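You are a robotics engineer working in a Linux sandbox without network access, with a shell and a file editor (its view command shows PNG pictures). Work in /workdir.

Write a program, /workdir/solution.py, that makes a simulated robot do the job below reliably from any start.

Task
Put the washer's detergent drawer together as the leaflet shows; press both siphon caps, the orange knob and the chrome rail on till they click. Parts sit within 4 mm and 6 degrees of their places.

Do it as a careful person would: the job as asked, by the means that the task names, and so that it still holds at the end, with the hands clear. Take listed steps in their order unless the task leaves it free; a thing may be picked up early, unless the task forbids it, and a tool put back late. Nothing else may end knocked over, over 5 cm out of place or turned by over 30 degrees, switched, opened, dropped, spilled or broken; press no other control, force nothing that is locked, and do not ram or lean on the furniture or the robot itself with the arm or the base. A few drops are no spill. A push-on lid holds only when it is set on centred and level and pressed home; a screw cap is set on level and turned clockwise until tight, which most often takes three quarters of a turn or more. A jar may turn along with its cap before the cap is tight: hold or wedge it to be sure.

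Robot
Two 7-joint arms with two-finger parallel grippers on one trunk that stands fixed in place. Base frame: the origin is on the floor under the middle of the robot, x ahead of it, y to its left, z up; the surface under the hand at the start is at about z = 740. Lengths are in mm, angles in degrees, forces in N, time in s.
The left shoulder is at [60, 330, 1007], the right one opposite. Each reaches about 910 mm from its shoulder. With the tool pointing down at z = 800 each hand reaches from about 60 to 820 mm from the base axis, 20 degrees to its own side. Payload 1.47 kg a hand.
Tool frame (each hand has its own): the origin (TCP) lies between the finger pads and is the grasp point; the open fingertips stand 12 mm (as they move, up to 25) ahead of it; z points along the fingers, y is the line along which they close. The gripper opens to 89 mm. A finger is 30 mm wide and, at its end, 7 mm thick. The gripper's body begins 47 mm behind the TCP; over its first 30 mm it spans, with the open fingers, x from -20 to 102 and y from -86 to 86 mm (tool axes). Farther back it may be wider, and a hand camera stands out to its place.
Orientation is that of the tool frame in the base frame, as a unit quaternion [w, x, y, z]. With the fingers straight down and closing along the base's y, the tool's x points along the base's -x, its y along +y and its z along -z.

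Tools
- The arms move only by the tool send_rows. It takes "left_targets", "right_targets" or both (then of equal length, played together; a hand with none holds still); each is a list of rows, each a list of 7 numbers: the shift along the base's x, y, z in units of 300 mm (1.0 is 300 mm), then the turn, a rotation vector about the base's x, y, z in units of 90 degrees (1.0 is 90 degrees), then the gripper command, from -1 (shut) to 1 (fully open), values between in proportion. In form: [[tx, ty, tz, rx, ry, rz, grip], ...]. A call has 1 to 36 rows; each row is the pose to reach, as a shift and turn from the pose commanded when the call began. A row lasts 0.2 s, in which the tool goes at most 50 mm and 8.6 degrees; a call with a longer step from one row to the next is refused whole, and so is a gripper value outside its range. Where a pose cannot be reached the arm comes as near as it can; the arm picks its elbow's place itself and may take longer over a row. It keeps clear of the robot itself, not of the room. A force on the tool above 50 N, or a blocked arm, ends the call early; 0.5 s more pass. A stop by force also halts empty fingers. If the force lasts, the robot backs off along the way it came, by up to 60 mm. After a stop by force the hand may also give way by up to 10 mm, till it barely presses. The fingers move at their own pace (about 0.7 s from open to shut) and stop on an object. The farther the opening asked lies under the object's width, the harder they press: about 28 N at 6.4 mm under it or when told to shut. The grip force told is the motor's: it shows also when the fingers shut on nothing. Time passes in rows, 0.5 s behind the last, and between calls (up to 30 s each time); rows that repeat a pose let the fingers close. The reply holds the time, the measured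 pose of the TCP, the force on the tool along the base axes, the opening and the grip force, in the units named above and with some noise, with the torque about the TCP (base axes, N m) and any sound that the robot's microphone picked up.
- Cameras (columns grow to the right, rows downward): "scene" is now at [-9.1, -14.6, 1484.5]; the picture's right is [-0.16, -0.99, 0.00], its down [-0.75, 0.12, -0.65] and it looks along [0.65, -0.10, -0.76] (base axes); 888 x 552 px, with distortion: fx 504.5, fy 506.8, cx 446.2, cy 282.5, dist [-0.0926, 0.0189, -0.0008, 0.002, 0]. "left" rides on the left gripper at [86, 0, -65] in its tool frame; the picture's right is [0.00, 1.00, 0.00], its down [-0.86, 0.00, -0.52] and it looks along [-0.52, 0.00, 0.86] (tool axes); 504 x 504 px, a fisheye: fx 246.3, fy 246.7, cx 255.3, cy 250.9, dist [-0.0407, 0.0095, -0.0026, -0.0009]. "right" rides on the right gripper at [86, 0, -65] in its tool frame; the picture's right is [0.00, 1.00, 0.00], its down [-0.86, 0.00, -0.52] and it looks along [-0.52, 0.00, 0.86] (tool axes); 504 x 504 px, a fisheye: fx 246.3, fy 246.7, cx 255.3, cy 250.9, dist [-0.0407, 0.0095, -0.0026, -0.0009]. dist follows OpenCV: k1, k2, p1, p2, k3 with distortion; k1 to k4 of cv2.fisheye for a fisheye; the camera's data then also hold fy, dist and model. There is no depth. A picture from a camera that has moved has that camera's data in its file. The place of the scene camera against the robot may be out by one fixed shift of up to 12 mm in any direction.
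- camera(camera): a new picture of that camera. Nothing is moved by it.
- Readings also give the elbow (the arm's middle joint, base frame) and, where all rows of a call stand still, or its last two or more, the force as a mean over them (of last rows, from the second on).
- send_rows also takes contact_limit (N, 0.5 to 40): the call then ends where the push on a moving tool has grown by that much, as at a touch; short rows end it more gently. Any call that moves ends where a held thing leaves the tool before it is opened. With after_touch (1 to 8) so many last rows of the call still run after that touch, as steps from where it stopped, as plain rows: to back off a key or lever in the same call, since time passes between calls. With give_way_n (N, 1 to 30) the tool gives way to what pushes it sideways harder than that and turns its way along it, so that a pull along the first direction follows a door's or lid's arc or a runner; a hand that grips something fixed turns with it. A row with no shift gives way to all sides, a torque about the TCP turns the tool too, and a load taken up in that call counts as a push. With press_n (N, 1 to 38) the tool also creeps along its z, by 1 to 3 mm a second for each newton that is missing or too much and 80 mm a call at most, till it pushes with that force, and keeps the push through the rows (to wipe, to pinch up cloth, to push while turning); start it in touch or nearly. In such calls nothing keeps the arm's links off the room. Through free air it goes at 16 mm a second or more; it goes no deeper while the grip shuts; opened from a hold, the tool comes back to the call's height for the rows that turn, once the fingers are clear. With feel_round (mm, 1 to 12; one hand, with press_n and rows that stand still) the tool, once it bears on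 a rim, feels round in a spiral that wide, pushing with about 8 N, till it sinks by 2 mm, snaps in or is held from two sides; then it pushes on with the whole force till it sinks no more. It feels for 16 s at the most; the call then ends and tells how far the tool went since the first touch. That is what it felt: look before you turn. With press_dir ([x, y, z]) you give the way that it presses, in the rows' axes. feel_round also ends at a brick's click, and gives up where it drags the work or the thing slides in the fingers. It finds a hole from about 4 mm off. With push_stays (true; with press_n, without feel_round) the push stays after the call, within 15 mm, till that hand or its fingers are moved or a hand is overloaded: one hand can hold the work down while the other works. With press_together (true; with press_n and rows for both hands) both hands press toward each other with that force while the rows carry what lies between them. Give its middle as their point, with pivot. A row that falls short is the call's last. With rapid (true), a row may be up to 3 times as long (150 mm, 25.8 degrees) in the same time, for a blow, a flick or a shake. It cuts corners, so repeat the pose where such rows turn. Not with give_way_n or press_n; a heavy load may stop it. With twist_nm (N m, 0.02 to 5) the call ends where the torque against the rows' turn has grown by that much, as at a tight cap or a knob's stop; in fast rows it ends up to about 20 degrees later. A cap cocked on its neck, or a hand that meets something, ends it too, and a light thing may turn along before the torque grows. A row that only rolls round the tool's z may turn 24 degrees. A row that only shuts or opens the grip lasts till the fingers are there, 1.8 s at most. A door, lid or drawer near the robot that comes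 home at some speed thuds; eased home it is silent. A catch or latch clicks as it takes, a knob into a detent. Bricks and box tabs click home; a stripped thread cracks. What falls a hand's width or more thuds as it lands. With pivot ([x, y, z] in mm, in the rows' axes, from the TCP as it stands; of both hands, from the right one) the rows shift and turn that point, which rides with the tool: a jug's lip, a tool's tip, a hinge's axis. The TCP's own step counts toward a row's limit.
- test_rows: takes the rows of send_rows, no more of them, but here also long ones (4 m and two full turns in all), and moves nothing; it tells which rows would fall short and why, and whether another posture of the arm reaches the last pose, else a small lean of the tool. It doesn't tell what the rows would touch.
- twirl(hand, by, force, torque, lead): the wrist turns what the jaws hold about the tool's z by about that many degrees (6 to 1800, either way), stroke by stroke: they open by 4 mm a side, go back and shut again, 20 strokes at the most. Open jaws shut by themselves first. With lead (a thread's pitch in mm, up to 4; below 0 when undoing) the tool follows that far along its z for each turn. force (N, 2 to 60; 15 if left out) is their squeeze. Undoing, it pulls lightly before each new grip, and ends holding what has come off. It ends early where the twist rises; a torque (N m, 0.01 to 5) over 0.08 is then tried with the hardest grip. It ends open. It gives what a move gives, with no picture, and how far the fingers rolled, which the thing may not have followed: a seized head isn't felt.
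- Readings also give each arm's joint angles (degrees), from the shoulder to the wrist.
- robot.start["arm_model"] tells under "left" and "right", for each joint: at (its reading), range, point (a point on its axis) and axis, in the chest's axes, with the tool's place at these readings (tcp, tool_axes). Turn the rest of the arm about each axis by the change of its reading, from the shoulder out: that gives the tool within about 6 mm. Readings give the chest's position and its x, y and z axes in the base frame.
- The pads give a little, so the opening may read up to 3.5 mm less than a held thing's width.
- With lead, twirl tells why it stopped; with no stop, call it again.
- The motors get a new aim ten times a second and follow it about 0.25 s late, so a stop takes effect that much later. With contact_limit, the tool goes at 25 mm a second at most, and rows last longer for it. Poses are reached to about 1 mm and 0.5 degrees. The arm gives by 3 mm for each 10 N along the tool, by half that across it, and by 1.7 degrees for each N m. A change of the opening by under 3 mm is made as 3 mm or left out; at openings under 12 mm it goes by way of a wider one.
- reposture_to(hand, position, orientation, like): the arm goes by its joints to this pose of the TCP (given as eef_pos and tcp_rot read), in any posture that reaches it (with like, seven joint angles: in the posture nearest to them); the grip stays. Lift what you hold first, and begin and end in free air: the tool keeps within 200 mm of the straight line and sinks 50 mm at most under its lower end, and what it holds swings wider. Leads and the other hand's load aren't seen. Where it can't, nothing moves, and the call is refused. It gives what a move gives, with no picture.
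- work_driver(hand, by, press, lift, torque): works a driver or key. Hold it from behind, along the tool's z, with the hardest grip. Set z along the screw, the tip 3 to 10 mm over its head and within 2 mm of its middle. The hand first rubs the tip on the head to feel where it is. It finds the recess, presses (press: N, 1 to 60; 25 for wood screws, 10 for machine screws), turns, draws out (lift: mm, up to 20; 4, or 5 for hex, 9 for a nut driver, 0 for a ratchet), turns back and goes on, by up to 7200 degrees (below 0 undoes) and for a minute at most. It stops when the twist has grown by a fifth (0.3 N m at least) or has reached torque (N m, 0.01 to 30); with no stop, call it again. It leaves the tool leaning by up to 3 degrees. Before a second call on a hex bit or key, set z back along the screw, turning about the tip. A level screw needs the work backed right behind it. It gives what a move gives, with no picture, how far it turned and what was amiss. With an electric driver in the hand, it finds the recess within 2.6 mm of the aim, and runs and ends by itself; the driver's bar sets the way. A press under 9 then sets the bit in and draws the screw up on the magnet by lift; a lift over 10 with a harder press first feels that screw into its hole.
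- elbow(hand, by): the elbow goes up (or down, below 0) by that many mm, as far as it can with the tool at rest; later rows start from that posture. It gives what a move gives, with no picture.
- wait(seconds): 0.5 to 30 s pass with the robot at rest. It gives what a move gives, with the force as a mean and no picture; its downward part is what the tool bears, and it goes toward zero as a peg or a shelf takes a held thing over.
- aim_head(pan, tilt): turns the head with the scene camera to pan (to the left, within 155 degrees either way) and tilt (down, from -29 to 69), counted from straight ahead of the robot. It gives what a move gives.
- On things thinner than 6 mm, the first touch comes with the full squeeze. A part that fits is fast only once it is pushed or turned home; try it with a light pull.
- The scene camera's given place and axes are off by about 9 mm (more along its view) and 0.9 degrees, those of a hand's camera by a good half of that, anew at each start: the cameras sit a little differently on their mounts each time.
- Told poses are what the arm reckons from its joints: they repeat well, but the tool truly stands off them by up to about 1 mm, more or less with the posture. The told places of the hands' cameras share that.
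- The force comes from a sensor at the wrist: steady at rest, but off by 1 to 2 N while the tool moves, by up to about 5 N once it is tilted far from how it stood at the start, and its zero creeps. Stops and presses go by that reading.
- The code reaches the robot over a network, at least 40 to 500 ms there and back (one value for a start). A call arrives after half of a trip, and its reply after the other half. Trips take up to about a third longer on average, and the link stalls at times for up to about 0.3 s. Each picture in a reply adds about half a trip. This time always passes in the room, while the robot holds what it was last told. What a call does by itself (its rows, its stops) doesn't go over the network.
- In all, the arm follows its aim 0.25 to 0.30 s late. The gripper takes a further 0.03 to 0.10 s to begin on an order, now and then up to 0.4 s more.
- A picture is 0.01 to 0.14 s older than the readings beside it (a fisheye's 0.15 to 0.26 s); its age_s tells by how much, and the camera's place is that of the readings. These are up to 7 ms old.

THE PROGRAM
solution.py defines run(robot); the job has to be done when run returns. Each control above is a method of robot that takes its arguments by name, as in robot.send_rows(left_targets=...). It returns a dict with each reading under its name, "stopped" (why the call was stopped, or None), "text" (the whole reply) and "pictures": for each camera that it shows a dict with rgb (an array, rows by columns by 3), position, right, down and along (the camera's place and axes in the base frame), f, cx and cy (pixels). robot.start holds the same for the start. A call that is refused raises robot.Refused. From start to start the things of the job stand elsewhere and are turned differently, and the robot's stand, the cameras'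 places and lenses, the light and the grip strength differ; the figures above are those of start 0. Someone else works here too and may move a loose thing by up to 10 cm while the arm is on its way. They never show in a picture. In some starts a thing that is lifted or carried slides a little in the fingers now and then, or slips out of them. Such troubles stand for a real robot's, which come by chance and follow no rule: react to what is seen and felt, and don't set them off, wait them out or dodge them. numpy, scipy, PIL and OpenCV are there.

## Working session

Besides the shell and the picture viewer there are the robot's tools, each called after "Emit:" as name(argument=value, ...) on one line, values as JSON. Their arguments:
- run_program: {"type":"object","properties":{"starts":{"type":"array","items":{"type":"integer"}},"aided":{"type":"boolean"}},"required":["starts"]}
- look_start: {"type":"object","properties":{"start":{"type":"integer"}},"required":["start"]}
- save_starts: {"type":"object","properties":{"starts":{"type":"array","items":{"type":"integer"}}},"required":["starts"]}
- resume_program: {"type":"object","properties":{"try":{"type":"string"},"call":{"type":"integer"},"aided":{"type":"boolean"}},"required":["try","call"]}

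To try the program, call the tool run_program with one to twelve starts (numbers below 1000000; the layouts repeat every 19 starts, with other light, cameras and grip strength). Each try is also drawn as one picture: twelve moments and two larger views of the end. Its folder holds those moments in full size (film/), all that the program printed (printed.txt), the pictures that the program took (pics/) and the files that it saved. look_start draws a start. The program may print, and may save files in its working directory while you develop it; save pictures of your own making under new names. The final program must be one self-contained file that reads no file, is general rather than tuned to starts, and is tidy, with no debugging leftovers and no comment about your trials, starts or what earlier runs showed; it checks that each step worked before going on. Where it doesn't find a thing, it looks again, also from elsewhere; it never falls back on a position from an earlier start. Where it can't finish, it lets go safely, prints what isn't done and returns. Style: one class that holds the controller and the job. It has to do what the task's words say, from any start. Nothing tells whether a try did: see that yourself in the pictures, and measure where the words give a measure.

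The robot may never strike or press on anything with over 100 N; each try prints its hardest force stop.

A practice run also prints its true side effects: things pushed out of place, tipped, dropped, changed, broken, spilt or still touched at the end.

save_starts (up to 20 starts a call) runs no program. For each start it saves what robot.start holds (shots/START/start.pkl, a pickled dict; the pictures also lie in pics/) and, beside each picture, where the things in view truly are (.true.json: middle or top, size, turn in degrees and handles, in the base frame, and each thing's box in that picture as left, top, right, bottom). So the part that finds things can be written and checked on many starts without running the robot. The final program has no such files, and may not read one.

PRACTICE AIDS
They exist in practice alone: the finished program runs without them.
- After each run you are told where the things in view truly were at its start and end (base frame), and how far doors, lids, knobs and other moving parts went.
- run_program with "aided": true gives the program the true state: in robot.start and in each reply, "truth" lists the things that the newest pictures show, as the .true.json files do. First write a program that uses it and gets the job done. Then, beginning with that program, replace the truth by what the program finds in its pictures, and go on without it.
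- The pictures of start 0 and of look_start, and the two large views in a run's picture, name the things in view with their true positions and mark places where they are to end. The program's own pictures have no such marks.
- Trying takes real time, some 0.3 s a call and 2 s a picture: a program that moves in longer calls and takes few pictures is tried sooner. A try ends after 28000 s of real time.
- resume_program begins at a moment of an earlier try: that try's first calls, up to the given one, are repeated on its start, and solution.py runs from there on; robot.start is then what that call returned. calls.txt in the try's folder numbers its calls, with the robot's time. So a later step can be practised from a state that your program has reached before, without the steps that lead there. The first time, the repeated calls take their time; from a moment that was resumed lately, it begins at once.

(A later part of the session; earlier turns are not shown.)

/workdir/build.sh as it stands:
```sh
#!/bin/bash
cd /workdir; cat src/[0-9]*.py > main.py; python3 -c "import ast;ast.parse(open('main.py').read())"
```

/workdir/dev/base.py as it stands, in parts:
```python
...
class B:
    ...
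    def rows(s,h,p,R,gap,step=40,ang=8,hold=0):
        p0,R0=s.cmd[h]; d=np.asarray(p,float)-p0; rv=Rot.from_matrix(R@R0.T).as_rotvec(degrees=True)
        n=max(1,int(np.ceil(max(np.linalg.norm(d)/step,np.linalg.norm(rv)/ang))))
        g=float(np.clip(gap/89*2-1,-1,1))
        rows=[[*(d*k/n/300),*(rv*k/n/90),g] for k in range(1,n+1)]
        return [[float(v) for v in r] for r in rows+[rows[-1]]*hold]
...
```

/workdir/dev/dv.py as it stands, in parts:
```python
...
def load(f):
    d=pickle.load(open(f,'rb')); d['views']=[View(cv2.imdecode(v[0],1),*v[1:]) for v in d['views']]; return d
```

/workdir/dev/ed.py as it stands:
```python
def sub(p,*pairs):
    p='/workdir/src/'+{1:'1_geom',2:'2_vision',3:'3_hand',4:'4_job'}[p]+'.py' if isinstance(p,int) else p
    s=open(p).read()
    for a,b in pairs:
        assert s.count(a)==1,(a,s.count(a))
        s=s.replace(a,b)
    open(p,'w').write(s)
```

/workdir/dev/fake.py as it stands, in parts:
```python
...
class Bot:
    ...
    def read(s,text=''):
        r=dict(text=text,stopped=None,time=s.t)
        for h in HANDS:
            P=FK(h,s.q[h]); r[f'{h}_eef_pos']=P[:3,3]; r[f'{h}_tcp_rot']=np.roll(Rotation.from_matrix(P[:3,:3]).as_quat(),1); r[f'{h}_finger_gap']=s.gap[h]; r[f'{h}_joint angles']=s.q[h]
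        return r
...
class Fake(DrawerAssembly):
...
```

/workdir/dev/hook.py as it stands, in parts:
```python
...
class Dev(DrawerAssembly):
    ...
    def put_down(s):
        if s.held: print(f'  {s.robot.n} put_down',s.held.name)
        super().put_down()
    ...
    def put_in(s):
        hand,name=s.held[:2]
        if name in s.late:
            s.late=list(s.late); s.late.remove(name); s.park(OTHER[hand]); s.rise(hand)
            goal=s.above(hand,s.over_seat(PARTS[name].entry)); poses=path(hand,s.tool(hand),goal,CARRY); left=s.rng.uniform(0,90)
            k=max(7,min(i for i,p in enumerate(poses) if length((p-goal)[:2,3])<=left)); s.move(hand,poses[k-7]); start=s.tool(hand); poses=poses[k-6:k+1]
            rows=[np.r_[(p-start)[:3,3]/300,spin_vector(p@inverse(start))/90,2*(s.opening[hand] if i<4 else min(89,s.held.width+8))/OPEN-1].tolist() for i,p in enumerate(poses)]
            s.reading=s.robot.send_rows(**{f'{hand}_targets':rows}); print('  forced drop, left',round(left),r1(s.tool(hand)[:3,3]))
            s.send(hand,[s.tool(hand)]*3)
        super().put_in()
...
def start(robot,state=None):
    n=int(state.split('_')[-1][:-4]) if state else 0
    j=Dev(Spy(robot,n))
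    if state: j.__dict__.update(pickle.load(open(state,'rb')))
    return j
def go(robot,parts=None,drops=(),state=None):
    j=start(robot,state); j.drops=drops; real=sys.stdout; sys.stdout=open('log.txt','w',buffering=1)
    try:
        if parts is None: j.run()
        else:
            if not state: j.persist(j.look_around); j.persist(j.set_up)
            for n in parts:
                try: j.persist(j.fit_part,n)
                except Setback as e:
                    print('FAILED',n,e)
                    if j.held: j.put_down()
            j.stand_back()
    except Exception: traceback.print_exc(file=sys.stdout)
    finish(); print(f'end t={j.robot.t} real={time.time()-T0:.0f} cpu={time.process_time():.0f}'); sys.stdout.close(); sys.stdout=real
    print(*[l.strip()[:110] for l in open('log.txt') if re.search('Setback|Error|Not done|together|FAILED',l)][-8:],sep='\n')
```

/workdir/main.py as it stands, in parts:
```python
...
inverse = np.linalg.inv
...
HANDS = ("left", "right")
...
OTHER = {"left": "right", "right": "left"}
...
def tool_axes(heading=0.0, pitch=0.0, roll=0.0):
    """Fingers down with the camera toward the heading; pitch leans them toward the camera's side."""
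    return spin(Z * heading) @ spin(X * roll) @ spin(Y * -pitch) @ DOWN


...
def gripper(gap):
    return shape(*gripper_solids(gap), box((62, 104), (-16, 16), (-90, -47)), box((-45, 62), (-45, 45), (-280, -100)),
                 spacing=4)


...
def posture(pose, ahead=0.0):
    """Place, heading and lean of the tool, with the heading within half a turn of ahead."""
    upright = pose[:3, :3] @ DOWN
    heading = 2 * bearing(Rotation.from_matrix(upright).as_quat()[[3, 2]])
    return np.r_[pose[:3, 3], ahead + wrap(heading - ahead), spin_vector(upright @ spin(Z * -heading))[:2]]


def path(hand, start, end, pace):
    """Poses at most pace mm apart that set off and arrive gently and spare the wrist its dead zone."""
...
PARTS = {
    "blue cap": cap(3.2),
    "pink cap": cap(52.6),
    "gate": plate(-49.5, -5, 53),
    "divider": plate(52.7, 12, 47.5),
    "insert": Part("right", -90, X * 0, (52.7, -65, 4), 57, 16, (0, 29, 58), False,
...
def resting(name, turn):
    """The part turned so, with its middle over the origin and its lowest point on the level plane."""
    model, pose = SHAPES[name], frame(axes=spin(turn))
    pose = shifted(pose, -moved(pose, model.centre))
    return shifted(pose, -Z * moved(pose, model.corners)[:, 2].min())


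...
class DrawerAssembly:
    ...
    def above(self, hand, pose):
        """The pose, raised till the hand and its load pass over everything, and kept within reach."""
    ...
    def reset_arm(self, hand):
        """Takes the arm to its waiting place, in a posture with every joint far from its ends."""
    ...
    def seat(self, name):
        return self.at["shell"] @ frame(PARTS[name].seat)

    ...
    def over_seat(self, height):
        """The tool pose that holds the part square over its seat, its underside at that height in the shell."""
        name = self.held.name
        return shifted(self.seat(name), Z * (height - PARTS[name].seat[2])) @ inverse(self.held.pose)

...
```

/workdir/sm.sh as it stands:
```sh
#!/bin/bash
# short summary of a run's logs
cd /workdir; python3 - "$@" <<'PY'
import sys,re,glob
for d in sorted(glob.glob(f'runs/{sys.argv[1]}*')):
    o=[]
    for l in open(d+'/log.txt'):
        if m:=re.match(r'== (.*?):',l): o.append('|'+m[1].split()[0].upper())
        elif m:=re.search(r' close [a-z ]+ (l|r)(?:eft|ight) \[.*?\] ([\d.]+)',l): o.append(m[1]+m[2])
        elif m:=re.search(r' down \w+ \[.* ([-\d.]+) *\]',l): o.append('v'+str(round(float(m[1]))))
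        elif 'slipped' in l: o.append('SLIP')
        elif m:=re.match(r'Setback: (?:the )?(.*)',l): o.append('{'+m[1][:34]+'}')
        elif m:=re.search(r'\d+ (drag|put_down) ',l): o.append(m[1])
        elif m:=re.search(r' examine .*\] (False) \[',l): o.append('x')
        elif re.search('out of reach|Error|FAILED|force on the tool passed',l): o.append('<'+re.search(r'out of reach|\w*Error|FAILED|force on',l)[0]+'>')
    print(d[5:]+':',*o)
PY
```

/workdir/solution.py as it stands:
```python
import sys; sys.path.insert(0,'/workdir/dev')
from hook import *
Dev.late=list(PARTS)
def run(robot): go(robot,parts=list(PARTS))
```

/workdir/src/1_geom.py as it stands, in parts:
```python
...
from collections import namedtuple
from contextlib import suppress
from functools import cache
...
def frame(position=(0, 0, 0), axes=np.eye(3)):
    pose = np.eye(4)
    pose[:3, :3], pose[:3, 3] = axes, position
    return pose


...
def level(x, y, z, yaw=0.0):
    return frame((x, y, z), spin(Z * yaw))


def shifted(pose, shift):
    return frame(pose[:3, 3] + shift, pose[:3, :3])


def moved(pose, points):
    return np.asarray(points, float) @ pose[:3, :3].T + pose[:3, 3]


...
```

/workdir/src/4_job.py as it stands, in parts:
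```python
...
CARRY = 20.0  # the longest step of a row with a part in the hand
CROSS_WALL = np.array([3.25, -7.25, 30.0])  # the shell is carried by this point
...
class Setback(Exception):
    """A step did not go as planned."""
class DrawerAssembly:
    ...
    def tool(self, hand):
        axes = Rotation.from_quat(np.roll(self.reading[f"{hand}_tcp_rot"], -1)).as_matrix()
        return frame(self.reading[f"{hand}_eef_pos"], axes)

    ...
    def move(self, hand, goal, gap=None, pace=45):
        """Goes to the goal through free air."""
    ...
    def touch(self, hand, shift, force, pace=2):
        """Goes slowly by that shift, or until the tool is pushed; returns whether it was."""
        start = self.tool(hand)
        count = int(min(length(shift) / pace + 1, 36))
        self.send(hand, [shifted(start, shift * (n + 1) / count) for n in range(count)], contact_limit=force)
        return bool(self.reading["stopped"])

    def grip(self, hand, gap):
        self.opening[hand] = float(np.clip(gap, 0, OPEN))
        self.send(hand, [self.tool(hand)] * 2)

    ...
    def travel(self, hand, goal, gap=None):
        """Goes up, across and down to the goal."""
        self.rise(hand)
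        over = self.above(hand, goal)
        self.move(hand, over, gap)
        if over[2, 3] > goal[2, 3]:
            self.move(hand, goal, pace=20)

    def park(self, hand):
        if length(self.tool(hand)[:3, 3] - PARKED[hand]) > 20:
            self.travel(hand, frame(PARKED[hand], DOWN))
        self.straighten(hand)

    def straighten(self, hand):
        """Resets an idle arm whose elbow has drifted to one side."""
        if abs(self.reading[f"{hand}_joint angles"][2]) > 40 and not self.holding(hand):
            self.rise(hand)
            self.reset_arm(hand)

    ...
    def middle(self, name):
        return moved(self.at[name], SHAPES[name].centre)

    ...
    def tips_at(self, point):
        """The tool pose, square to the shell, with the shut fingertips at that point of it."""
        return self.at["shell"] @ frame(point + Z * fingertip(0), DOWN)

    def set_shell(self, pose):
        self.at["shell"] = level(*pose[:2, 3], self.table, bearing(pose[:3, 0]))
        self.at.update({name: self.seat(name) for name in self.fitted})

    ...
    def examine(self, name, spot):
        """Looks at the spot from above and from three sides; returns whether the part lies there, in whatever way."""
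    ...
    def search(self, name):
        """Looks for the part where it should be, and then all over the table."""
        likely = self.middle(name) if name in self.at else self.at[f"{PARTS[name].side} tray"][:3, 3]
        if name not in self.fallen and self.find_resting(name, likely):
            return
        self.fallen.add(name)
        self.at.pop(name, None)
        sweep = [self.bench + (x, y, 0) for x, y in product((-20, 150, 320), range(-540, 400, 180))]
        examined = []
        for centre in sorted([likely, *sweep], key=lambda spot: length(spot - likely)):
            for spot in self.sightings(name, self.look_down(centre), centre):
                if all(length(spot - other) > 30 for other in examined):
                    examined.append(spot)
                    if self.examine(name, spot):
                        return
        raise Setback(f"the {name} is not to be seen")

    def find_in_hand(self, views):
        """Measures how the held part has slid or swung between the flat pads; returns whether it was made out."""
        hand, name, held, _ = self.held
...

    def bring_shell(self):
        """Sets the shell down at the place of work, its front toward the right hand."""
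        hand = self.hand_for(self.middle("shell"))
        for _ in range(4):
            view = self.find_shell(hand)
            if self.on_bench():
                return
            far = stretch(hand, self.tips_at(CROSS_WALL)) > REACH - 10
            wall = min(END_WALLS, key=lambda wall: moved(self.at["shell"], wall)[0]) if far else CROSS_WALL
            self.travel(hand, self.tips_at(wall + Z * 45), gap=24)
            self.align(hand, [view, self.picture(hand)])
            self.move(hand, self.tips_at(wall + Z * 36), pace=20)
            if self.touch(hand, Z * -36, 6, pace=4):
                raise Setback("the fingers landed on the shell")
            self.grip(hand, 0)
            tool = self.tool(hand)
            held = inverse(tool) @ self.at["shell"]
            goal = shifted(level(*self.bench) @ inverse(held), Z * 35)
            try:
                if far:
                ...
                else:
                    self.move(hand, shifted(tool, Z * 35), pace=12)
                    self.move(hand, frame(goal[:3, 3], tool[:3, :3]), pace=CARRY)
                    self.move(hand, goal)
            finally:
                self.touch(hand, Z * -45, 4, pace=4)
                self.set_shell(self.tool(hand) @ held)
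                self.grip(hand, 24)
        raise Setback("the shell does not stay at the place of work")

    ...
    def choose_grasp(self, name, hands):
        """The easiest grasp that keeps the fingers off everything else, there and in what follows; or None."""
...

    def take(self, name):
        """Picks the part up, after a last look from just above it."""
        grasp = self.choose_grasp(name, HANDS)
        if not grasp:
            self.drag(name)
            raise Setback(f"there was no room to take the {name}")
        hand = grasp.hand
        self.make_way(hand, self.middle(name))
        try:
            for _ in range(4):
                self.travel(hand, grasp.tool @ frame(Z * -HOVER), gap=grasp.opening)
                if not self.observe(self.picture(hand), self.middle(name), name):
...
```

```bash
cd /workdir; cat dev/ksim.py; cut -c1-220 dev/fake.py | head -75
```

```text
"model of the robot's local IK"
from dv import *
import kin2
def FK(h,q): p,R,_,_=kin2.fk(h,q); return frame(p,R)
def jac(h,q):
    Q=q+np.vstack([np.zeros(7),np.eye(7)*.01]); p,R,_,_=kin2.fk(h,Q)
    D=R[1:]@R[0].T
    w=np.stack([D[:,2,1]-D[:,1,2],D[:,0,2]-D[:,2,0],D[:,1,0]-D[:,0,1]],1)/2
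    return np.c_[(p[1:]-p[0])/1000,w].T/np.radians(.01),p[0],R[0]
def step(h,q,P,W=np.ones(7),it=4,gain=0.,home=None):
    q=np.array(q,float)
    for k in range(it):
        J,p,R=jac(h,q); e=np.r_[(P[:3,3]-p)/1000,np.radians(spin_vector(P[:3,:3]@R.T))]
        Jw=J*W; inv=(Jw*W).T@np.linalg.inv(Jw@Jw.T+1e-5*np.eye(6)); d=inv@e
        if gain and k==0: d+=(np.eye(7)-inv@J)@np.radians(home-q)*gain
        q=np.clip(q+np.degrees(d*min(1,.3/(np.abs(d).max()+1e-9))),kin2.LO,kin2.HI)
    return q
"kinematics-only run of the whole job"
from ksim import *
import main,io,contextlib,time
class Refused(Exception): pass
class Bot:
    Refused=Refused
    def __init__(s,st):
        s.q={h:np.array(st[f'{h}_joint angles'],float) for h in HANDS}; s.gap={h:89. for h in HANDS}; s.t=0; s.log=[]; s.start=s.read(); s.job=None; s.min6=180; s.marg=180
    def read(s,text=''):
        r=dict(text=text,stopped=None,time=s.t)
        for h in HANDS:
            P=FK(h,s.q[h]); r[f'{h}_eef_pos']=P[:3,3]; r[f'{h}_tcp_rot']=np.roll(Rotation.from_matrix(P[:3,:3]).as_quat(),1); r[f'{h}_finger_gap']=s.gap[h]; r[f'{h}_joint angles']=s.q[h]
        return r
    def send_rows(s,contact_limit=None,press_n=None,**k):
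        (key,rows),=k.items(); h=key.split('_')[0]; A=FK(h,s.q[h]); last=A; j=s.job
        if len(rows)>36: raise Refused('too many rows')
        s.t+=.2*len(rows)+.9
        s.gap[h]=j.held.width if j.holding(h) and j.opening[h]<j.held.width else j.opening[h]
        for r in rows:
            P=frame(A[:3,3]+np.array(r[:3])*300,spin(np.array(r[3:6])*90)@A[:3,:3]); d=(P-last)[:3,3]; w=spin_vector(P@inverse(last))
            if length(d)>50.01 or length(w)>8.61: raise Refused(f'long step {length(d):.0f} {length(w):.1f}')
            n=1+int(max(length(d)/20,length(w)/4))
            for i in range(n): s.q[h]=step(h,s.q[h],nudged(last,np.r_[d,w]*(i+1)/n,last[:3,3]),it=2 if i==n-1 else 1)
            last=P; Q=FK(h,s.q[h]); q=s.q[h]
            if j.bench is not None:
                if q[5]<s.min6: s.min6=q[5]; s.w6=(h,where(),posture(Q).round())
                if kin2.margin(q)<s.marg: s.marg=kin2.margin(q); s.wm=(h,where(),q.round(),posture(Q).round())
            if length((Q-P)[:3,3])>3 or length(spin_vector(Q@inverse(P)))>2:
                print('   short',h,where(),q.round(),posture(P).round()); return s.read('out of reach')
            if not contact_limit and len(rows)>2: j.check(h,Q)
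        return s.read()
    def reposture_to(s,hand,position,orientation,like):
        R=Rotation.from_quat(np.roll(orientation,-1)).as_matrix(); qs=kin2.ik(hand,np.array(position),R); q=qs[np.argmin(length(qs-like,axis=1))]
        s.q[hand]=step(hand,q,frame(position,R)); s.t+=4; return s.read()
def where():
    f=sys._getframe(); n=[]
    while f:
        if f.f_code.co_filename.endswith('main.py'): n.append(f.f_code.co_name)
        f=f.f_back
    return '<'.join(x for x in n if x not in('send','move','persist','run','assemble','fit_part'))
class Fake(DrawerAssembly):
    drops=(); hits=None
    def check(s,h,P):
        if s.bench is None or 'bring_shell' in (w:=where()): return
        o=OTHER[h]; O=FK(o,s.robot.q[o])
        if length((O-P)[:3,3])<450:
            a,b=gripper(round(s.robot.gap[h])),gripper(round(s.robot.gap[o])); c=clearance(moved(inverse(O)@P,a.points),b.planes).min()
            if c<(1 if 'hand_over' in w else 15) and (w,'hands') not in s.hits: s.hits.add((w,'hands')); print('   hands near',w,round(c),h,posture(P).round(),posture(O).round())
        if P[2,3]>s.table+140: return
        at,s.at=s.at,s.world
        for n in s.world:
            if not(s.held and s.held.name==n) and s.room(P,s.robot.gap[h],[n])<-1.5 and (w,n) not in s.hits: s.hits.add((w,n)); print('   gripper hits',n,w,round(s.room(P,s.robot.gap[h],[n])))
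        s.at=at
    def picture(s,c): return None
    def look_around(s):
        for h in HANDS: s.reset_arm(h)
        s.at.update({n:s.world[n] for n in('shell','left tray','right tray')}); s.bench=s.bench0
    def find_shell(s,hand): s.travel(hand,overlooking(hand,moved(s.at['shell'],Z*50),230),gap=OPEN)
    def set_shell(s,p): super().set_shell(p); s.world['shell']=s.at['shell']
    def align(s,*a): pass
    def refit_shell(s,*a): pass
    def measure(s): pass
    def find_in_hand(s,v): return True
    def observe(s,view,centre,wanted):
        for n in PARTS:
            if n not in s.fitted and length((moved(s.world[n],SHAPES[n].centre)-centre)[:2])<200 and (n!='rail' or n==wanted) and (n not in s.fallen or n in s.at): s.at[n]=s.world[n]
        return wanted and .9*(length((moved(s.world[wanted],SHAPES[wanted].centre)-centre)[:2])<200)
    def sightings(s,name,view,centre):
        c=moved(s.world[name],SHAPES[name].centre); return [c] if length((c-centre)[:2])<200 else []
    def patches(s,*a): return []
    def guesses(s,*a): return []
    def examine(s,name,spot):
        super().examine(name,spot); s.at[name]=s.world[name]; return True
    def touch(s,hand,shift,force,pace=2):
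        w=sys._getframe(1).f_code.co_name; z=s.tool(hand)[2,3]; stop=None
```

```bash
cd /workdir && grep -E 'reach|examine (cover|knob|panel)|drag (cover|knob)|grasp (knob|panel)|close (knob|panel)|locate knob|put_down panel' runs/027_start0/log.txt | cut -c1-210 | head -40
```

```text
  1005 examine cover [ 595.4 -378.7  770.2] True [0.69, 0.52, 0.52, 0.7, 0.71, 0.56, 0.69, 0.7] [ 594.9 -382.1  757.8] x[ 1.  -0.2 -0. ] z[0. 0. 1.]
  1035 examine cover [ 425.2 -214.8  770.2] True [0.71, 0.92, 0.71, 0.92, 0.92, 0.72, 0.71, 0.92] [ 425.3 -221.4  755.6] x[0.4 0.7 0.6] z[ 0.3  0.5 -0.8]
  1039 drag cover [ 425.3 -221.4  755.6] [-39.  -22.5   0. ] [array([ 0. , -0.4,  0. ]), array([ 0.4, -0.3, -0.5])]
  1057 examine cover [ 412.9 -237.9  770.2] True [0.92, 0.71, 0.92, 0.93, 0.93, 0.71, 0.72, 0.92] [ 404.5 -234.5  755.3] x[0.4 0.7 0.6] z[ 0.3  0.5 -0.8]
  1061 drag cover [ 404.5 -234.5  755.3] [-39.  -22.5   0. ] [array([-0.2, -0.4,  0. ]), array([ 0.3, -0.2, -0.1])]
  1079 examine cover [ 393.3 -250.7  770.2] True [0.95, 0.64, 0.95, 0.95, 0.95, 0.64, 0.65, 0.94] [ 385.3 -246.9  755.3] x[-0.4 -0.7 -0.6] z[ 0.3  0.5 -0.8]
  1083 drag cover [ 385.3 -246.9  755.3] [-39.  -22.5   0. ] [array([ 0. , -0.5, -0.2]), array([ 0.6, -0.3, -0.6])]
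  1101 examine cover [ 371.3 -265.3  770.2] True [0.63, 0.94, 0.95, 0.94, 0.94, 0.63, 0.62, 0.94] [ 362.9 -261.6  755.2] x[-0.4 -0.7 -0.6] z[ 0.3  0.5 -0.8]
  1105 drag cover [ 362.9 -261.6  755.2] [-22.5 -39.    0. ] [array([ 0.1, -0.3, -0.2]), array([ 0.5, -0.1, -0.5])]
  1123 examine cover [ 364.4 -283.5  770.2] True [0.62, 0.93, 0.93, 0.65, 0.93, 0.93, 0.65, 0.93] [ 356.  -279.1  755.6] x[-0.4 -0.7 -0.6] z[ 0.3  0.5 -0.8]
  1127 drag cover [ 356.  -279.1  755.6] [-39.  -22.5   0. ] [array([ 0. , -0.2,  0.1]), array([ 0.6, -0.2, -0.7])]
  1129 locate knob 0.75 [616.3 302.2 752.2] x122 z1 tilt0
  1129 grasp knob left put in -72 [616.3 302.2 773.2   7.3   0.    0. ] 24 42 cpu 0.4
  1132 locate knob 0.85 [616.4 302.  752.3] x115 z8 tilt0
  1135 close knob left [616.4 302.  773.3   0.2  -0.   -0. ] 24 23.5
  1158 examine knob [417.2 109.5 770.2] True [0.67, 0.69, 0.64, 0.65, 0.71, 0.67, 0.68, 0.68] [412.2 109.3 749.1] x[ 0.3  0.6 -0.8] z[-0.4 -0.7 -0.6]
  1158 grasp knob left hand over 178 [ 422.2  126.8  776.3 -119.8   -0.    -0. ] 24 42 cpu 0.3
  1161 locate knob 0.34 [414.2 112.6 749.1] x68 z-117 tilt128
  1178 examine knob [419.9 110.4 770.2] True [0.68, 0.72, 0.63, 0.65, 0.56, 0.67, 0.78, 0.73] [412.6 109.6 749.5] x[ 0.3  0.6 -0.8] z[-0.3 -0.7 -0.6]
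  1178 grasp knob left hand over 154 [ 418.6  122.3  776.7 -115.2   -0.    -0. ] 24 34 cpu 0.3
  1181 locate knob 0.34 [413.4 113.6 749.5] x67 z-113 tilt128
  1198 examine knob [420.4 110.9 770.2] True [0.78, 0.66, 0.75, 0.74, 0.63, 0.7, 0.79, 0.74] [412.5 109.7 749.4] x[ 0.3  0.5 -0.8] z[-0.4 -0.7 -0.6]
  1198 grasp knob left hand over 185 [423.1 127.  776.4  58.4   0.    0. ] 24 42 cpu 0.4
  1202 locate knob 0.71 [413.6 110.2 749.5] x62 z-123 tilt127
  1205 close knob left [424.6 127.3 776.5  57.3   0.    0. ] 24 13.7 short [ 0.4 -0.1 -0.4]
  1222 examine knob [416.5 107.6 770.2] True [0.69, 0.64, 0.58, 0.69, 0.71, 0.65, 0.75, 0.7] [409.1 107.2 750.3] x[ 0.1  0.2 -1. ] z[0.6 0.8 0.2]
  1227 drag knob [409.1 107.2 750.3] [ 0. 45.  0.] [array([-0.1, -0.4,  0.2]), array([ 0.1, -0.5, -0.4])]
  1244 examine knob [415.9 110.4 770.2] True [0.72, 0.77, 0.64, 0.76, 0.66, 0.69, 0.75, 0.74] [407.8 105.1 749.5] x[ 0.2  0.6 -0.7] z[-0.5 -0.6 -0.6]
  1249 drag knob [407.8 105.1 749.5] [ 0. 45.  0.] [array([-0.2, -0.5,  0. ]), array([ 0.2, -0.7, -0.4])]
  1251 grasp panel right put in -84 [ 732.4 -337.   823.7  -98.6   -0.1   -0.6] 13.5 31.5 cpu 0.1
  1256 close panel right [ 732.  -336.9  823.5  -98.7   -0.1   -0.4] 13.5 13.7
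  1280 examine panel [ 444.9 -209.8  742.2] True [0.41, 0.16, 0.25, 0.13, 0.8, 0.76, 0.55, 0.67] [ 445.5 -209.1  751.2] x[ 0.9 -0.4  0. ] z[-0.4 -0.9  0. ]
  1280 grasp panel right put down 350 [ 509.3 -233.1  763.   -23.6   -0.8    0.4] 69 87 cpu 0.6
  1286 close panel right [ 509.8 -233.5  763.7  -23.7   -0.8    0.3] 69 70.3
  1287 put_down panel
Setback: the right hand does not reach that far.
Setback: the right hand does not reach that far.
  1299 put_down panel
  1318 examine panel [ 654.2 -240.2  752.2] False [0.24, 0.26, 0.22, 0.29, 0.3, 0.21, 0.21, 0.13] False
  1328 examine panel [ 629.5 -120.7  752.1] False [0.23, 0.25, 0.3, 0.26, 0.21, 0.18, 0.19, 0.2] False
```

```bash
cd /workdir && python3 - <<'E'
import sys; sys.path.insert(0,'dev')
from ed import sub
sub(1,("from contextlib import suppress","from contextlib import contextmanager, suppress"))
s=open('src/4_job.py').read()
a=s.index('            self.move(hand, self.tips_at(wall + Z * 36), pace=20)'); b=s.index('        raise Setback("the shell does not stay at the place of work")')
s=s[:a]+'''            with self.shell_in_hand(hand, wall) as tool:
                if far:
                    self.move(hand, shifted(tool, Z * 3 - X * 110), pace=12)
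                else:
                    goal = shifted(level(*self.bench) @ inverse(self.at["shell"]) @ tool, Z * 35)
                    self.move(hand, shifted(tool, Z * 35), pace=12)
                    self.move(hand, frame(goal[:3, 3], tool[:3, :3]), pace=CARRY)
                    self.move(hand, goal)
'''+s[b:]
open('src/4_job.py','w').write(s)
sub(4,('''    def bring_shell(self):
''','''    @contextmanager
    def shell_in_hand(self, hand, wall):
        """Takes the shell by the wall under the fingers; afterward lowers it onto the table and lets go."""
        self.move(hand, self.tips_at(wall + Z * 36), pace=20)
        if self.touch(hand, Z * -36, 6, pace=4):
            raise Setback("the fingers landed on the shell")
        self.grip(hand, 0)
        held = inverse(self.tool(hand)) @ self.at["shell"]
        try:
            yield self.tool(hand)
        finally:
            self.touch(hand, Z * -45, 4, pace=4)
            self.set_shell(self.tool(hand) @ held)
            self.grip(hand, 24)

    def bring_shell(self):
'''),
('''                    if self.examine(name, spot):
                        return
        raise Setback(f"the {name} is not to be seen")
''','''                    if self.examine(name, spot):
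                        return
        if self.can_tip():
            self.tip_out(name)
        raise Setback(f"the {name} is not to be seen")
'''),
('''    def take(self, name):
        """Picks the part up, after a last look from just above it."""
        grasp = self.choose_grasp(name, HANDS)
''','''    def can_tip(self):
        return all(PARTS[name].snaps for name in self.fitted)

    def tip_out(self, name):
        """Tips the shell over the bare table beside its place, so that the part rolls out of its channel."""
        hand, spot = "right", self.bench + (-60, -200, 0)
        tipped = [frame(spot, tool_axes(-90, -pitch)) for pitch in (0, 90, 105, 115, 128)]
        tipped = [shifted(pose, Z * max(self.table + 20 - moved(pose, gripper(0).corners)[:, 2].min(), 150))
                  for pose in tipped]
        self.park(OTHER[hand])
        self.straighten(hand)
        self.travel(hand, self.tips_at(CROSS_WALL + Z * 45), gap=24)
        with self.shell_in_hand(hand, CROSS_WALL) as tool:
            self.at[name] = shifted(resting(name, PARTS[name].rest), spot + (60, -60, 0))
            self.missed.clear()
            way = [shifted(tool, Z * 35), shifted(tool, Z * 95), tipped[0]]
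            try:
                for pose in way + tipped[1:]:
                    self.move(hand, pose, pace=CARRY)
            finally:
                for pose in reversed(way):
                    self.move(hand, pose, pace=CARRY)

    def take(self, name):
        """Picks the part up, after a last look from just above it."""
        grasp = self.choose_grasp(name, HANDS)
        sunk = (np.abs(moved(inverse(self.at["shell"]), self.middle(name))) < (80, 100, 50)).all()
        if sunk and self.can_tip() and (self.missed or not grasp):
            self.tip_out(name)
            raise Setback(f"the {name} had to be tipped out of the shell")
'''))
E
./build.sh; sed -n 75,130p dev/fake.py | cut -c1-240
```

```text
        w=sys._getframe(1).f_code.co_name; z=s.tool(hand)[2,3]; stop=None
        if w=='feel_table': stop=790+fingertip(0)-z
        if w=='bring_shell' and force==4: stop=-35
        if w in('put_down','let_go'): stop=s.table-moved(s.held_pose(),SHAPES[s.held.name].corners)[:,2].min()
        if w=='drag': stop=-10
        if w=='put_in': stop=(s.seat(s.held.name)-s.held_pose())[2,3]
        if w=='press': l=sys._getframe(1).f_locals; stop=l['home'][2,3]-z; s.clicked=True
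        hit=stop is not None and stop>shift[2]
        super().touch(hand,Z*stop if hit else shift,force,pace); return hit
    def close_on(s,hand,name,tool,held,width):
        s.touch(hand,(tool-s.tool(hand))[:3,3],5,pace=4); s.opening[hand]=width-10; s.robot.gap[hand]=width; s.reading=s.robot.read(); s.held=Hold(hand,name,held,width); s.lifts+=1
        if VERB: print('  grasp',name,hand,'x',round(bearing((tool@held)[:3,0])),'up',(tool@held)[2,2].round(1),posture(tool).round(),width,s.robot.q[hand].round())
    def drag(s,n):
        super().drag(n); print('  drag',(s.at[n]-s.world[n])[:3,3].round()); s.world[n]=s.at[n]
    def release(s,m):
        n=s.held.name; s.world[n]=s.held_pose()
        if m<10: s.world[n]=s.seat(n)
        elif 'cap' in n and abs(s.world[n][2,2])<.5: pass
        super().release(m)
    def put_in(s):
        n=s.held.name
        if n in s.drops:
            s.drops.remove(n); s.rise(s.held.hand); p=s.held_pose(); s.robot.gap[s.held.hand]=0; s.opening[s.held.hand]=0; s.held=None; s.fallen.add(n)
            turn=RESTS[n][s.rng.integers(len(RESTS[n]))]; t=s.rng.uniform(0,.8); c=s.origin[n][:3,3]*(1-t)+t*s.seat(n)[:3,3]
            s.world[n]=scatter(s,n,turn,lambda:c+s.rng.normal(0,50,3)); s.at[n]=s.world[n]
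            print('  dropped',n,turn,moved(s.world[n],SHAPES[n].centre).round(),round(bearing(s.world[n][:3,0])),round(bearing(s.world[n][:3,2]))); raise Setback('drop')
        super().put_in()
    def calibrate(s,hand):
        with contextlib.suppress(AttributeError): super().calibrate(hand)
    def inspect(s):
        with contextlib.suppress(AttributeError): super().inspect()
RESTS={'blue cap':[Y*86]*4+[X*0,X*180],'gate':[X*85,X*-85,X*85,X*180,Y*90],'insert':[X*90,Y*90,X*90,Y*90,X*180,X*0],'knob':[X*0,X*180,X*90],'cover':[X*0,X*0,X*180],'panel':[X*90,X*-90,X*-80],'rail':[X*0,X*180,X*90]}
RESTS['pink cap']=RESTS['blue cap']; RESTS['divider']=RESTS['gate']
def scatter(s,n,turn,spot):
    at,s.at=s.at,s.world
    while True:
        c=spot(); P=level(c[0],c[1],0,s.rng.uniform(0,360))@resting(n,turn); P=s.settled(n,P); pts=moved(P,SHAPES[n].points)
        if c[0]<s.bench0[0]-130: continue
        if all(clearance(moved(inverse(Q),pts+Z*.5),SHAPES[m].planes).min()>(0 if 'tray' in m else 2) for m,Q in s.world.items() if m!=n) and not(np.abs(moved(inverse(s.world['shell']),c)[:2])<(80,100)).all(): s.at=at; return P
main.ATTEMPTS=4; VERB=0; LIM6=7; LIMM=15
def trial(seed,drops=(),parts=None):
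    lay=seed%19; st=pickle.load(open(f'/workdir/shots/{lay}/start.pkl','rb')); T=truth(lay); bot=Bot(st); j=Fake(bot); bot.job=j; j.hits=set(); j.lifts=0
    j.rng=np.random.default_rng(seed); W=j.world={}
    for side,ref,off in (('right','rail',(0,-15)),('left','knob',(-70,-50))):
        t=T.get(f'{side} tray'); W[f'{side} tray']=level(*t['centre'][:2],740,t['yaw']) if t else level(*T[ref]['centre'][:2],740,T[ref]['yaw'])@frame((off[0]*-1,off[1]*(1 if side=='right' else -1),0))
    W['shell']=level(*T['shell']['centre'][:2],740,T['shell']['yaw'])@frame((0,9,0))
    for n in PARTS:
        if 'cap' not in n: W[n]=tpose(n,T[n]) if n in T else W['left tray']@frame((-70,-50,4))
    j.bench0=np.array([min(430,min(moved(W[f'{h} tray'],TRAY.corners)[:,0].min() for h in HANDS)-j.rng.uniform(125,170)),j.rng.uniform(-35,10),740])
    for n in PARTS:
        if 'cap' in n: W[n]=scatter(j,n,PARTS[n].rest,lambda:moved(W['left tray'],(j.rng.uniform(-100,100),j.rng.uniform(-95,45),0)))
    j.origin=dict(W); j.drops=list(drops); out=io.StringIO(); t0=time.time()
    if parts is not None:
        for n in PARTS:
            if n==parts[0]: break
            j.pre=getattr(j,'pre',[])+[n]
```

```bash
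cd /workdir && sed -i "s/if w=='bring_shell' and force==4/if w=='shell_in_hand' and force==4/; s/'bring_shell' in (w:=where())/'bring_shell' in (w:=where()) or 'tip_out' in w/" dev/fake.py && cat > dev/tipk.py <<'E'
from fake import *
st=pickle.load(open('/workdir/shots/0/start.pkl','rb'))
for bx,by in ((300,0),(330,-25),(380,10),(440,0),(440,20)):
    bot=Bot(st); j=Fake(bot); bot.job=j; j.hits=set(); j.world={}
    for h in HANDS: j.reset_arm(h)
    j.bench=np.array([bx,by,740.]); j.at={'left tray':level(bx+260,250,740),'right tray':level(bx+260,-290,740)}; j.set_shell(level(*j.bench))
    mv=j.move; rows=[]
    def move(h,g,*a,**k):
        mv(h,g,*a,**k); rows.append((posture(j.tool(h)).round().tolist(),bot.q[h].round().tolist(),kin2.fk(h,bot.q[h])[2:]))
    j.move=move
    try: j.tip_out('blue cap')
    except Setback as e: print('SETBACK',e)
    print(bx,by,'min J6',round(bot.min6),'margin',round(bot.marg),bot.wm[2])
    if bx in (300,440) and not by:
        for r in rows[3:]: print('  ',*r[:2])
E
cd dev && python3 tipk.py 2>&1 | sed 's/\.0//g' | cut -c1-150; tail -5 fake.py | cut -c1-160
```

```text
300 0 min J6 32 margin 1 [  3. -58. -14. 180.  37.  65.  68.]
   [303, -7, 829, -0, 0, -0] [17, 1, 36, 141, -1, 38, 54]
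   [303, -7, 889, -0, 0, -0] [17, -8, 36, 138, 6, 49, 48]
   [240, -200, 890, -90, 0, -0] [8, -55, 28, 168, 25, 66, 104]
   [240, -200, 890, -90, 90, 0] [26, 12, -58, 165, 59, 103, 2]
   [240, -200, 892, -90, 105, 0] [13, 36, -41, 156, 61, 123, -16]
   [240, -200, 935, -90, 115, 0] [11, 35, -38, 156, 58, 131, -17]
   [240, -200, 981, -90, 128, 0] [8, 36, -31, 156, 56, 141, -20]
   [240, -200, 890, -90, 0, -0] [5, -57, 31, 168, 28, 67, 102]
   [303, -7, 889, -0, 0, -0] [12, -8, 41, 138, 7, 49, 47]
   [303, -7, 829, -0, 0, -0] [11, 1, 42, 141, -1, 38, 54]
330 -25 min J6 32 margin 7 [  2. -48. -10. 174.  35.  62.  67.]
380 10 min J6 36 margin 15 [ 16. -30. -16. 166.  48.  54.  58.]
440 0 min J6 39 margin 27 [ 14. -20.  -7. 154.  39.  48.  70.]
   [443, -7, 829, -0, 0, -0] [20, 18, 21, 120, -9, 44, 47]
   [443, -7, 889, -0, 0, -0] [19, 12, 22, 117, -6, 52, 44]
   [380, -200, 890, -90, 0, 0] [8, -19, 14, 149, 6, 49, 107]
   [380, -200, 890, -90, 90, -0] [6, 21, -27, 143, 73, 105, 14]
   [380, -200, 892, -90, 105, -0] [-0, 35, -22, 137, 75, 120, 6]
   [380, -200, 935, -90, 115, 0] [-2, 35, -19, 138, 76, 128, 6]
   [380, -200, 981, -90, 128, 0] [-4, 36, -15, 138, 79, 138, 7]
   [380, -200, 890, -90, 0, 0] [3, -19, 19, 149, 8, 50, 106]
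   [443, -7, 889, -0, 0, -0] [15, 12, 27, 117, -7, 53, 45]
   [443, -7, 829, -0, 0, -0] [16, 18, 25, 120, -11, 44, 48]
440 20 min J6 40 margin 27 [ 18. -18. -11. 154.  48.  49.  63.]
    print(f'{seed} bench {j.bench0[0]:.0f} t={bot.t:.0f} lifts {j.lifts} minJ6 {bot.min6:.0f} margin {bot.marg:.0f} cpu {time.time()-t0:.0f}',*list(dict.fromkey
if __name__=='__main__':
    a=sys.argv; VERB='-v' in a; a=[x for x in a if x!='-v']
    for seed in range(int(a[1]),int(a[2])):
        trial(seed,a[4].split(',') if len(a)>4 else (),a[3].split(',') if len(a)>3 and a[3]!='all' else None)
```

```bash
cd /workdir && python3 - <<'E'
import sys; sys.path.insert(0,'dev')
from ed import sub
sub(4,("self.bench + (-60, -200, 0)","self.bench + (-20, -180, 0)"))
sub('dev/hook.py',("left=s.rng.uniform(0,90)","left=s.rng.uniform(0,{'pink cap':25}.get(name,90))"),
('''    late=()
''','''    def tip_out(s,name):
        print(f'  {s.robot.n} tip_out',name); super().tip_out(name)
    late=()
'''),
("                    if j.held: j.put_down()\n","                    if j.held: j.put_down()\n                    break\n"))
sub('sm.sh',("(drag|put_down)","(drag|put_down|tip_out)"))
E
./build.sh; cd dev; python3 tipk.py 2>&1 | grep -v '^  ' | cut -c1-100; cd ..; cat > solution.py <<'E'
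import sys; sys.path.insert(0,'/workdir/dev')
from hook import *
Dev.late=list(PARTS)
def run(robot): go(robot,parts=['blue cap','pink cap','gate'])
E
```

```text
300 0 min J6 32 margin 8 [ 10. -42.  -9. 173.  49.  57.  62.]
330 -25 min J6 32 margin 14 [  6. -35.  -6. 167.  43.  56.  64.]
380 10 min J6 36 margin 23 [ 15. -20. -11. 158.  56.  53.  55.]
440 0 min J6 39 margin 35 [ 12.  -9.  -6. 146.  50.  51.  61.]
440 20 min J6 40 margin 35 [ 14.  -9.  -5. 146.  52.  49.  62.]
```

Emit:
run_program(starts=[0,1,2,3])

```text
start 0: the program ran to its end; ended at 767 s after 374 calls; force stops 0; side effects: none; picture: runs/028_start0/film.png
truly, at the start (base frame, mm): detergent drawer shell middle [677.0, -59.0, 769.0], turned -78.0 degrees; liquid gate middle [710.0, 157.0, 775.0], turned -97.0 degrees; drawer divider middle [725.0, 276.0, 775.0], turned -97.0 degrees; prewash insert middle [614.0, -249.0, 773.0], turned -99.0 degrees; softener cover middle [594.0, -383.0, 756.0], turned -9.0 degrees; drawer front panel middle [736.0, -338.0, 782.0], turned -99.0 degrees; blue siphon cap middle [664.0, 208.0, 757.0], turned -72.0 degrees; pink siphon cap middle [549.0, 155.0, 757.0], turned 85.0 degrees; release knob middle [617.0, 299.0, 752.0], turned -97.0 degrees; chrome grip rail middle [673.0, -329.0, 751.0], turned -99.0 degrees; drawer front tray middle [658.0, -327.0, 749.0], turned -99.0 degrees; drawer insert tray middle [658.0, 223.0, 749.0], turned -97.0 degrees
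truly, at the end (base frame, mm): detergent drawer shell middle [398.0, -8.0, 769.0], turned -1.0 degrees; liquid gate middle [349.0, -3.0, 775.0], turned 179.0 degrees; drawer divider middle [727.0, 275.0, 775.0], turned -98.0 degrees; prewash insert middle [614.0, -249.0, 773.0], turned -99.0 degrees; softener cover middle [594.0, -383.0, 756.0], turned -9.0 degrees; drawer front panel middle [736.0, -338.0, 782.0], turned -99.0 degrees; blue siphon cap middle [402.0, 61.0, 779.0], turned 88.0 degrees; pink siphon cap middle [451.0, 61.0, 779.0], turned 40.0 degrees; release knob middle [618.0, 300.0, 752.0], turned -98.0 degrees; chrome grip rail middle [673.0, -329.0, 751.0], turned -99.0 degrees; drawer front tray middle [658.0, -327.0, 749.0], turned -99.0 degrees; drawer insert tray middle [659.0, 224.0, 749.0], turned -98.0 degrees
Setback: the blue cap slipped out of the fingers.
Setback: the blue cap had to be tipped out of the shell.
Setback: the pink cap slipped out of the fingers.
Setback: the gate slipped out of the fingers.

start 1: the program ran to its end; ended at 647 s after 307 calls; force stops 0; side effects: none; picture: runs/028_start1/film.png
truly, at the start (base frame, mm): detergent drawer shell middle [604.0, -41.0, 769.0], turned -75.0 degrees; liquid gate middle [662.0, 162.0, 775.0], turned -86.0 degrees; drawer divider middle [655.0, 281.0, 775.0], turned -86.0 degrees; prewash insert middle [557.0, -243.0, 773.0], turned -85.0 degrees; softener cover middle [568.0, -378.0, 756.0], turned 5.0 degrees; drawer front panel middle [696.0, -302.0, 782.0], turned -85.0 degrees; blue siphon cap middle [501.0, 221.0, 757.0], turned 78.0 degrees; pink siphon cap middle [563.0, 137.0, 757.0], turned 114.0 degrees; release knob middle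 [544.0, 285.0, 752.0], turned -86.0 degrees; chrome grip rail middle [633.0, -307.0, 751.0], turned -85.0 degrees; drawer insert tray middle [598.0, 218.0, 749.0], turned -86.0 degrees; drawer front tray middle [618.0, -308.0, 749.0], turned -85.0 degrees
truly, at the end (base frame, mm): detergent drawer shell middle [326.0, -7.0, 769.0], turned 0.0 degrees; liquid gate middle [276.0, -3.0, 775.0], turned -180.0 degrees; drawer divider middle [655.0, 281.0, 775.0], turned -86.0 degrees; prewash insert middle [557.0, -243.0, 773.0], turned -85.0 degrees; softener cover middle [568.0, -378.0, 756.0], turned 5.0 degrees; drawer front panel middle [696.0, -302.0, 782.0], turned -85.0 degrees; blue siphon cap middle [328.0, 62.0, 779.0], turned 105.0 degrees; pink siphon cap middle [378.0, 63.0, 779.0], turned -50.0 degrees; release knob middle [544.0, 285.0, 752.0], turned -86.0 degrees; chrome grip rail middle [633.0, -307.0, 751.0], turned -85.0 degrees; drawer front tray middle [618.0, -308.0, 749.0], turned -85.0 degrees; drawer insert tray middle [598.0, 218.0, 749.0], turned -86.0 degrees; hand towel middle [566.0, -709.0, 1173.0], its own corners [[445.0, -712.0, 1045.0], [684.0, -719.0, 1047.0], [682.0, -696.0, 1055.0], [448.0, -701.0, 1056.0]], 6% lying open
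Setback: the blue cap slipped out of the fingers.
Setback: the pink cap slipped out of the fingers.
Setback: the gate slipped out of the fingers.

start 2: the program ran to its end; ended at 637 s after 323 calls; force stops 0; side effects: none; picture: runs/028_start2/film.png
truly, at the start (base frame, mm): detergent drawer shell middle [622.0, 39.0, 769.0], turned -97.0 degrees; liquid gate middle [673.0, 256.0, 775.0], turned -90.0 degrees; drawer divider middle [674.0, 376.0, 775.0], turned -90.0 degrees; prewash insert middle [545.0, -158.0, 773.0], turned -84.0 degrees; softener cover middle [558.0, -292.0, 756.0], turned 6.0 degrees; drawer front panel middle [685.0, -214.0, 782.0], turned -84.0 degrees; blue siphon cap middle [616.0, 255.0, 757.0], turned 47.0 degrees; pink siphon cap middle [636.0, 361.0, 757.0], turned 83.0 degrees; release knob middle [564.0, 387.0, 752.0], turned -90.0 degrees; chrome grip rail middle [621.0, -221.0, 751.0], turned -84.0 degrees; drawer insert tray middle [613.0, 316.0, 749.0], turned -90.0 degrees; drawer front tray middle [606.0, -222.0, 749.0], turned -84.0 degrees
truly, at the end (base frame, mm): detergent drawer shell middle [329.0, -11.0, 769.0], turned 0.0 degrees; liquid gate middle [279.0, -7.0, 775.0], turned 0.0 degrees; drawer divider middle [674.0, 376.0, 775.0], turned -91.0 degrees; prewash insert middle [545.0, -158.0, 773.0], turned -84.0 degrees; softener cover middle [558.0, -292.0, 756.0], turned 6.0 degrees; drawer front panel middle [685.0, -214.0, 782.0], turned -84.0 degrees; blue siphon cap middle [332.0, 58.0, 779.0], turned -89.0 degrees; pink siphon cap middle [382.0, 58.0, 779.0], turned 164.0 degrees; release knob middle [564.0, 387.0, 752.0], turned -90.0 degrees; chrome grip rail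 middle [621.0, -221.0, 751.0], turned -84.0 degrees; hand towel middle [566.0, -609.0, 1173.0], its own corners [[445.0, -612.0, 1045.0], [684.0, -619.0, 1047.0], [682.0, -596.0, 1055.0], [448.0, -601.0, 1056.0]], 6% lying open; drawer insert tray middle [613.0, 317.0, 749.0], turned -91.0 degrees; drawer front tray middle [606.0, -222.0, 749.0], turned -84.0 degrees
Setback: the views of the shell do not agree.
Setback: the blue cap slipped out of the fingers.
Setback: the pink cap slipped out of the fingers.
Setback: the gate slipped out of the fingers.

start 3: the program ran to its end; ended at 639 s after 318 calls; force stops 0; side effects: none; picture: runs/028_start3/film.png
truly, at the start (base frame, mm): detergent drawer shell middle [597.0, -19.0, 769.0], turned -82.0 degrees; liquid gate middle [668.0, 171.0, 775.0], turned -86.0 degrees; drawer divider middle [660.0, 290.0, 775.0], turned -86.0 degrees; prewash insert middle [550.0, -208.0, 773.0], turned -84.0 degrees; softener cover middle [565.0, -342.0, 756.0], turned 6.0 degrees; drawer front panel middle [690.0, -263.0, 782.0], turned -84.0 degrees; blue siphon cap middle [624.0, 131.0, 757.0], turned 168.0 degrees; pink siphon cap middle [589.0, 179.0, 757.0], turned -123.0 degrees; release knob middle [550.0, 294.0, 752.0], turned -86.0 degrees; chrome grip rail middle [627.0, -270.0, 751.0], turned -84.0 degrees; drawer front tray middle [612.0, -272.0, 749.0], turned -84.0 degrees; drawer insert tray middle [604.0, 227.0, 749.0], turned -86.0 degrees
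truly, at the end (base frame, mm): detergent drawer shell middle [347.0, 0.0, 769.0], turned 0.0 degrees; liquid gate middle [297.0, 4.0, 775.0], turned -180.0 degrees; drawer divider middle [660.0, 290.0, 775.0], turned -86.0 degrees; prewash insert middle [550.0, -208.0, 773.0], turned -84.0 degrees; softener cover middle [565.0, -342.0, 756.0], turned 6.0 degrees; drawer front panel middle [690.0, -263.0, 782.0], turned -84.0 degrees; blue siphon cap middle [350.0, 69.0, 779.0], turned 53.0 degrees; pink siphon cap middle [399.0, 69.0, 779.0], turned -117.0 degrees; release knob middle [550.0, 294.0, 752.0], turned -86.0 degrees; chrome grip rail middle [627.0, -270.0, 751.0], turned -84.0 degrees; drawer front tray middle [612.0, -272.0, 749.0], turned -84.0 degrees; drawer insert tray middle [604.0, 227.0, 749.0], turned -86.0 degrees; hand towel middle [566.0, -709.0, 1173.0], its own corners [[445.0, -712.0, 1045.0], [684.0, -719.0, 1047.0], [682.0, -696.0, 1055.0], [448.0, -701.0, 1056.0]], 6% lying open
Setback: the blue cap slipped out of the fingers.
Setback: the pink cap slipped out of the fingers.
Setback: the gate slipped out of the fingers.
```

```bash
cd /workdir && ./sm.sh 028 | cut -c1-400; python3 - <<'E'
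import sys; sys.path.insert(0,'dev')
from ed import sub
sub('dev/hook.py',("goal=s.above(hand,s.over_seat(PARTS[name].entry)); poses=path(hand,s.tool(hand),goal,CARRY); left=s.rng.uniform(0,{'pink cap':25}.get(name,90))",
"goal=s.above(hand,s.over_seat(PARTS[name].entry)); left=s.rng.uniform(0,90)\n            if s.aimed: left=0; goal=shifted(goal,(moved(s.at['shell'],(s.rng.choice([52,52,3,-50]),s.rng.uniform(15,85),0))-s.seat(name)[:3,3])*[1,1,0])\n            poses=path(hand,s.tool(hand),goal,CARRY)"),
("    late=()\n","    late=(); aimed=False\n"),("<=left))","<=left+.1))"))
E
sed -i 's/^Dev.late=list(PARTS)/Dev.late=list(PARTS); Dev.aimed=True/' solution.py; cat solution.py
```

```text
028_start0: |BLUE l19 r26 SLIP tip_out {blue cap had to be tipped out of t} r19 l26 v1 |PINK l19 r26 SLIP x l19 r26 v1 |GATE l12 SLIP v0 r61 put_down r53 l12 v1
028_start1: |BLUE l19 r26 SLIP l19 r26 v2 |PINK l19 r26 SLIP x r19 l26 v2 |GATE l12 SLIP l53 r26 v1
028_start2: {views of the shell do not agree.} |BLUE l19 r26 SLIP x r19 l26 v2 |PINK l19 r26 SLIP x l19 r26 v1 |GATE l12 SLIP l53 r12 v1
028_start3: |BLUE l19 r26 SLIP x l19 r26 v2 |PINK l19 r26 SLIP x l19 r26 v0 |GATE l12 SLIP l3.5 r12 v1
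import sys; sys.path.insert(0,'/workdir/dev')
from hook import *
Dev.late=list(PARTS); Dev.aimed=True
def run(robot): go(robot,parts=['blue cap','pink cap','gate'])
```

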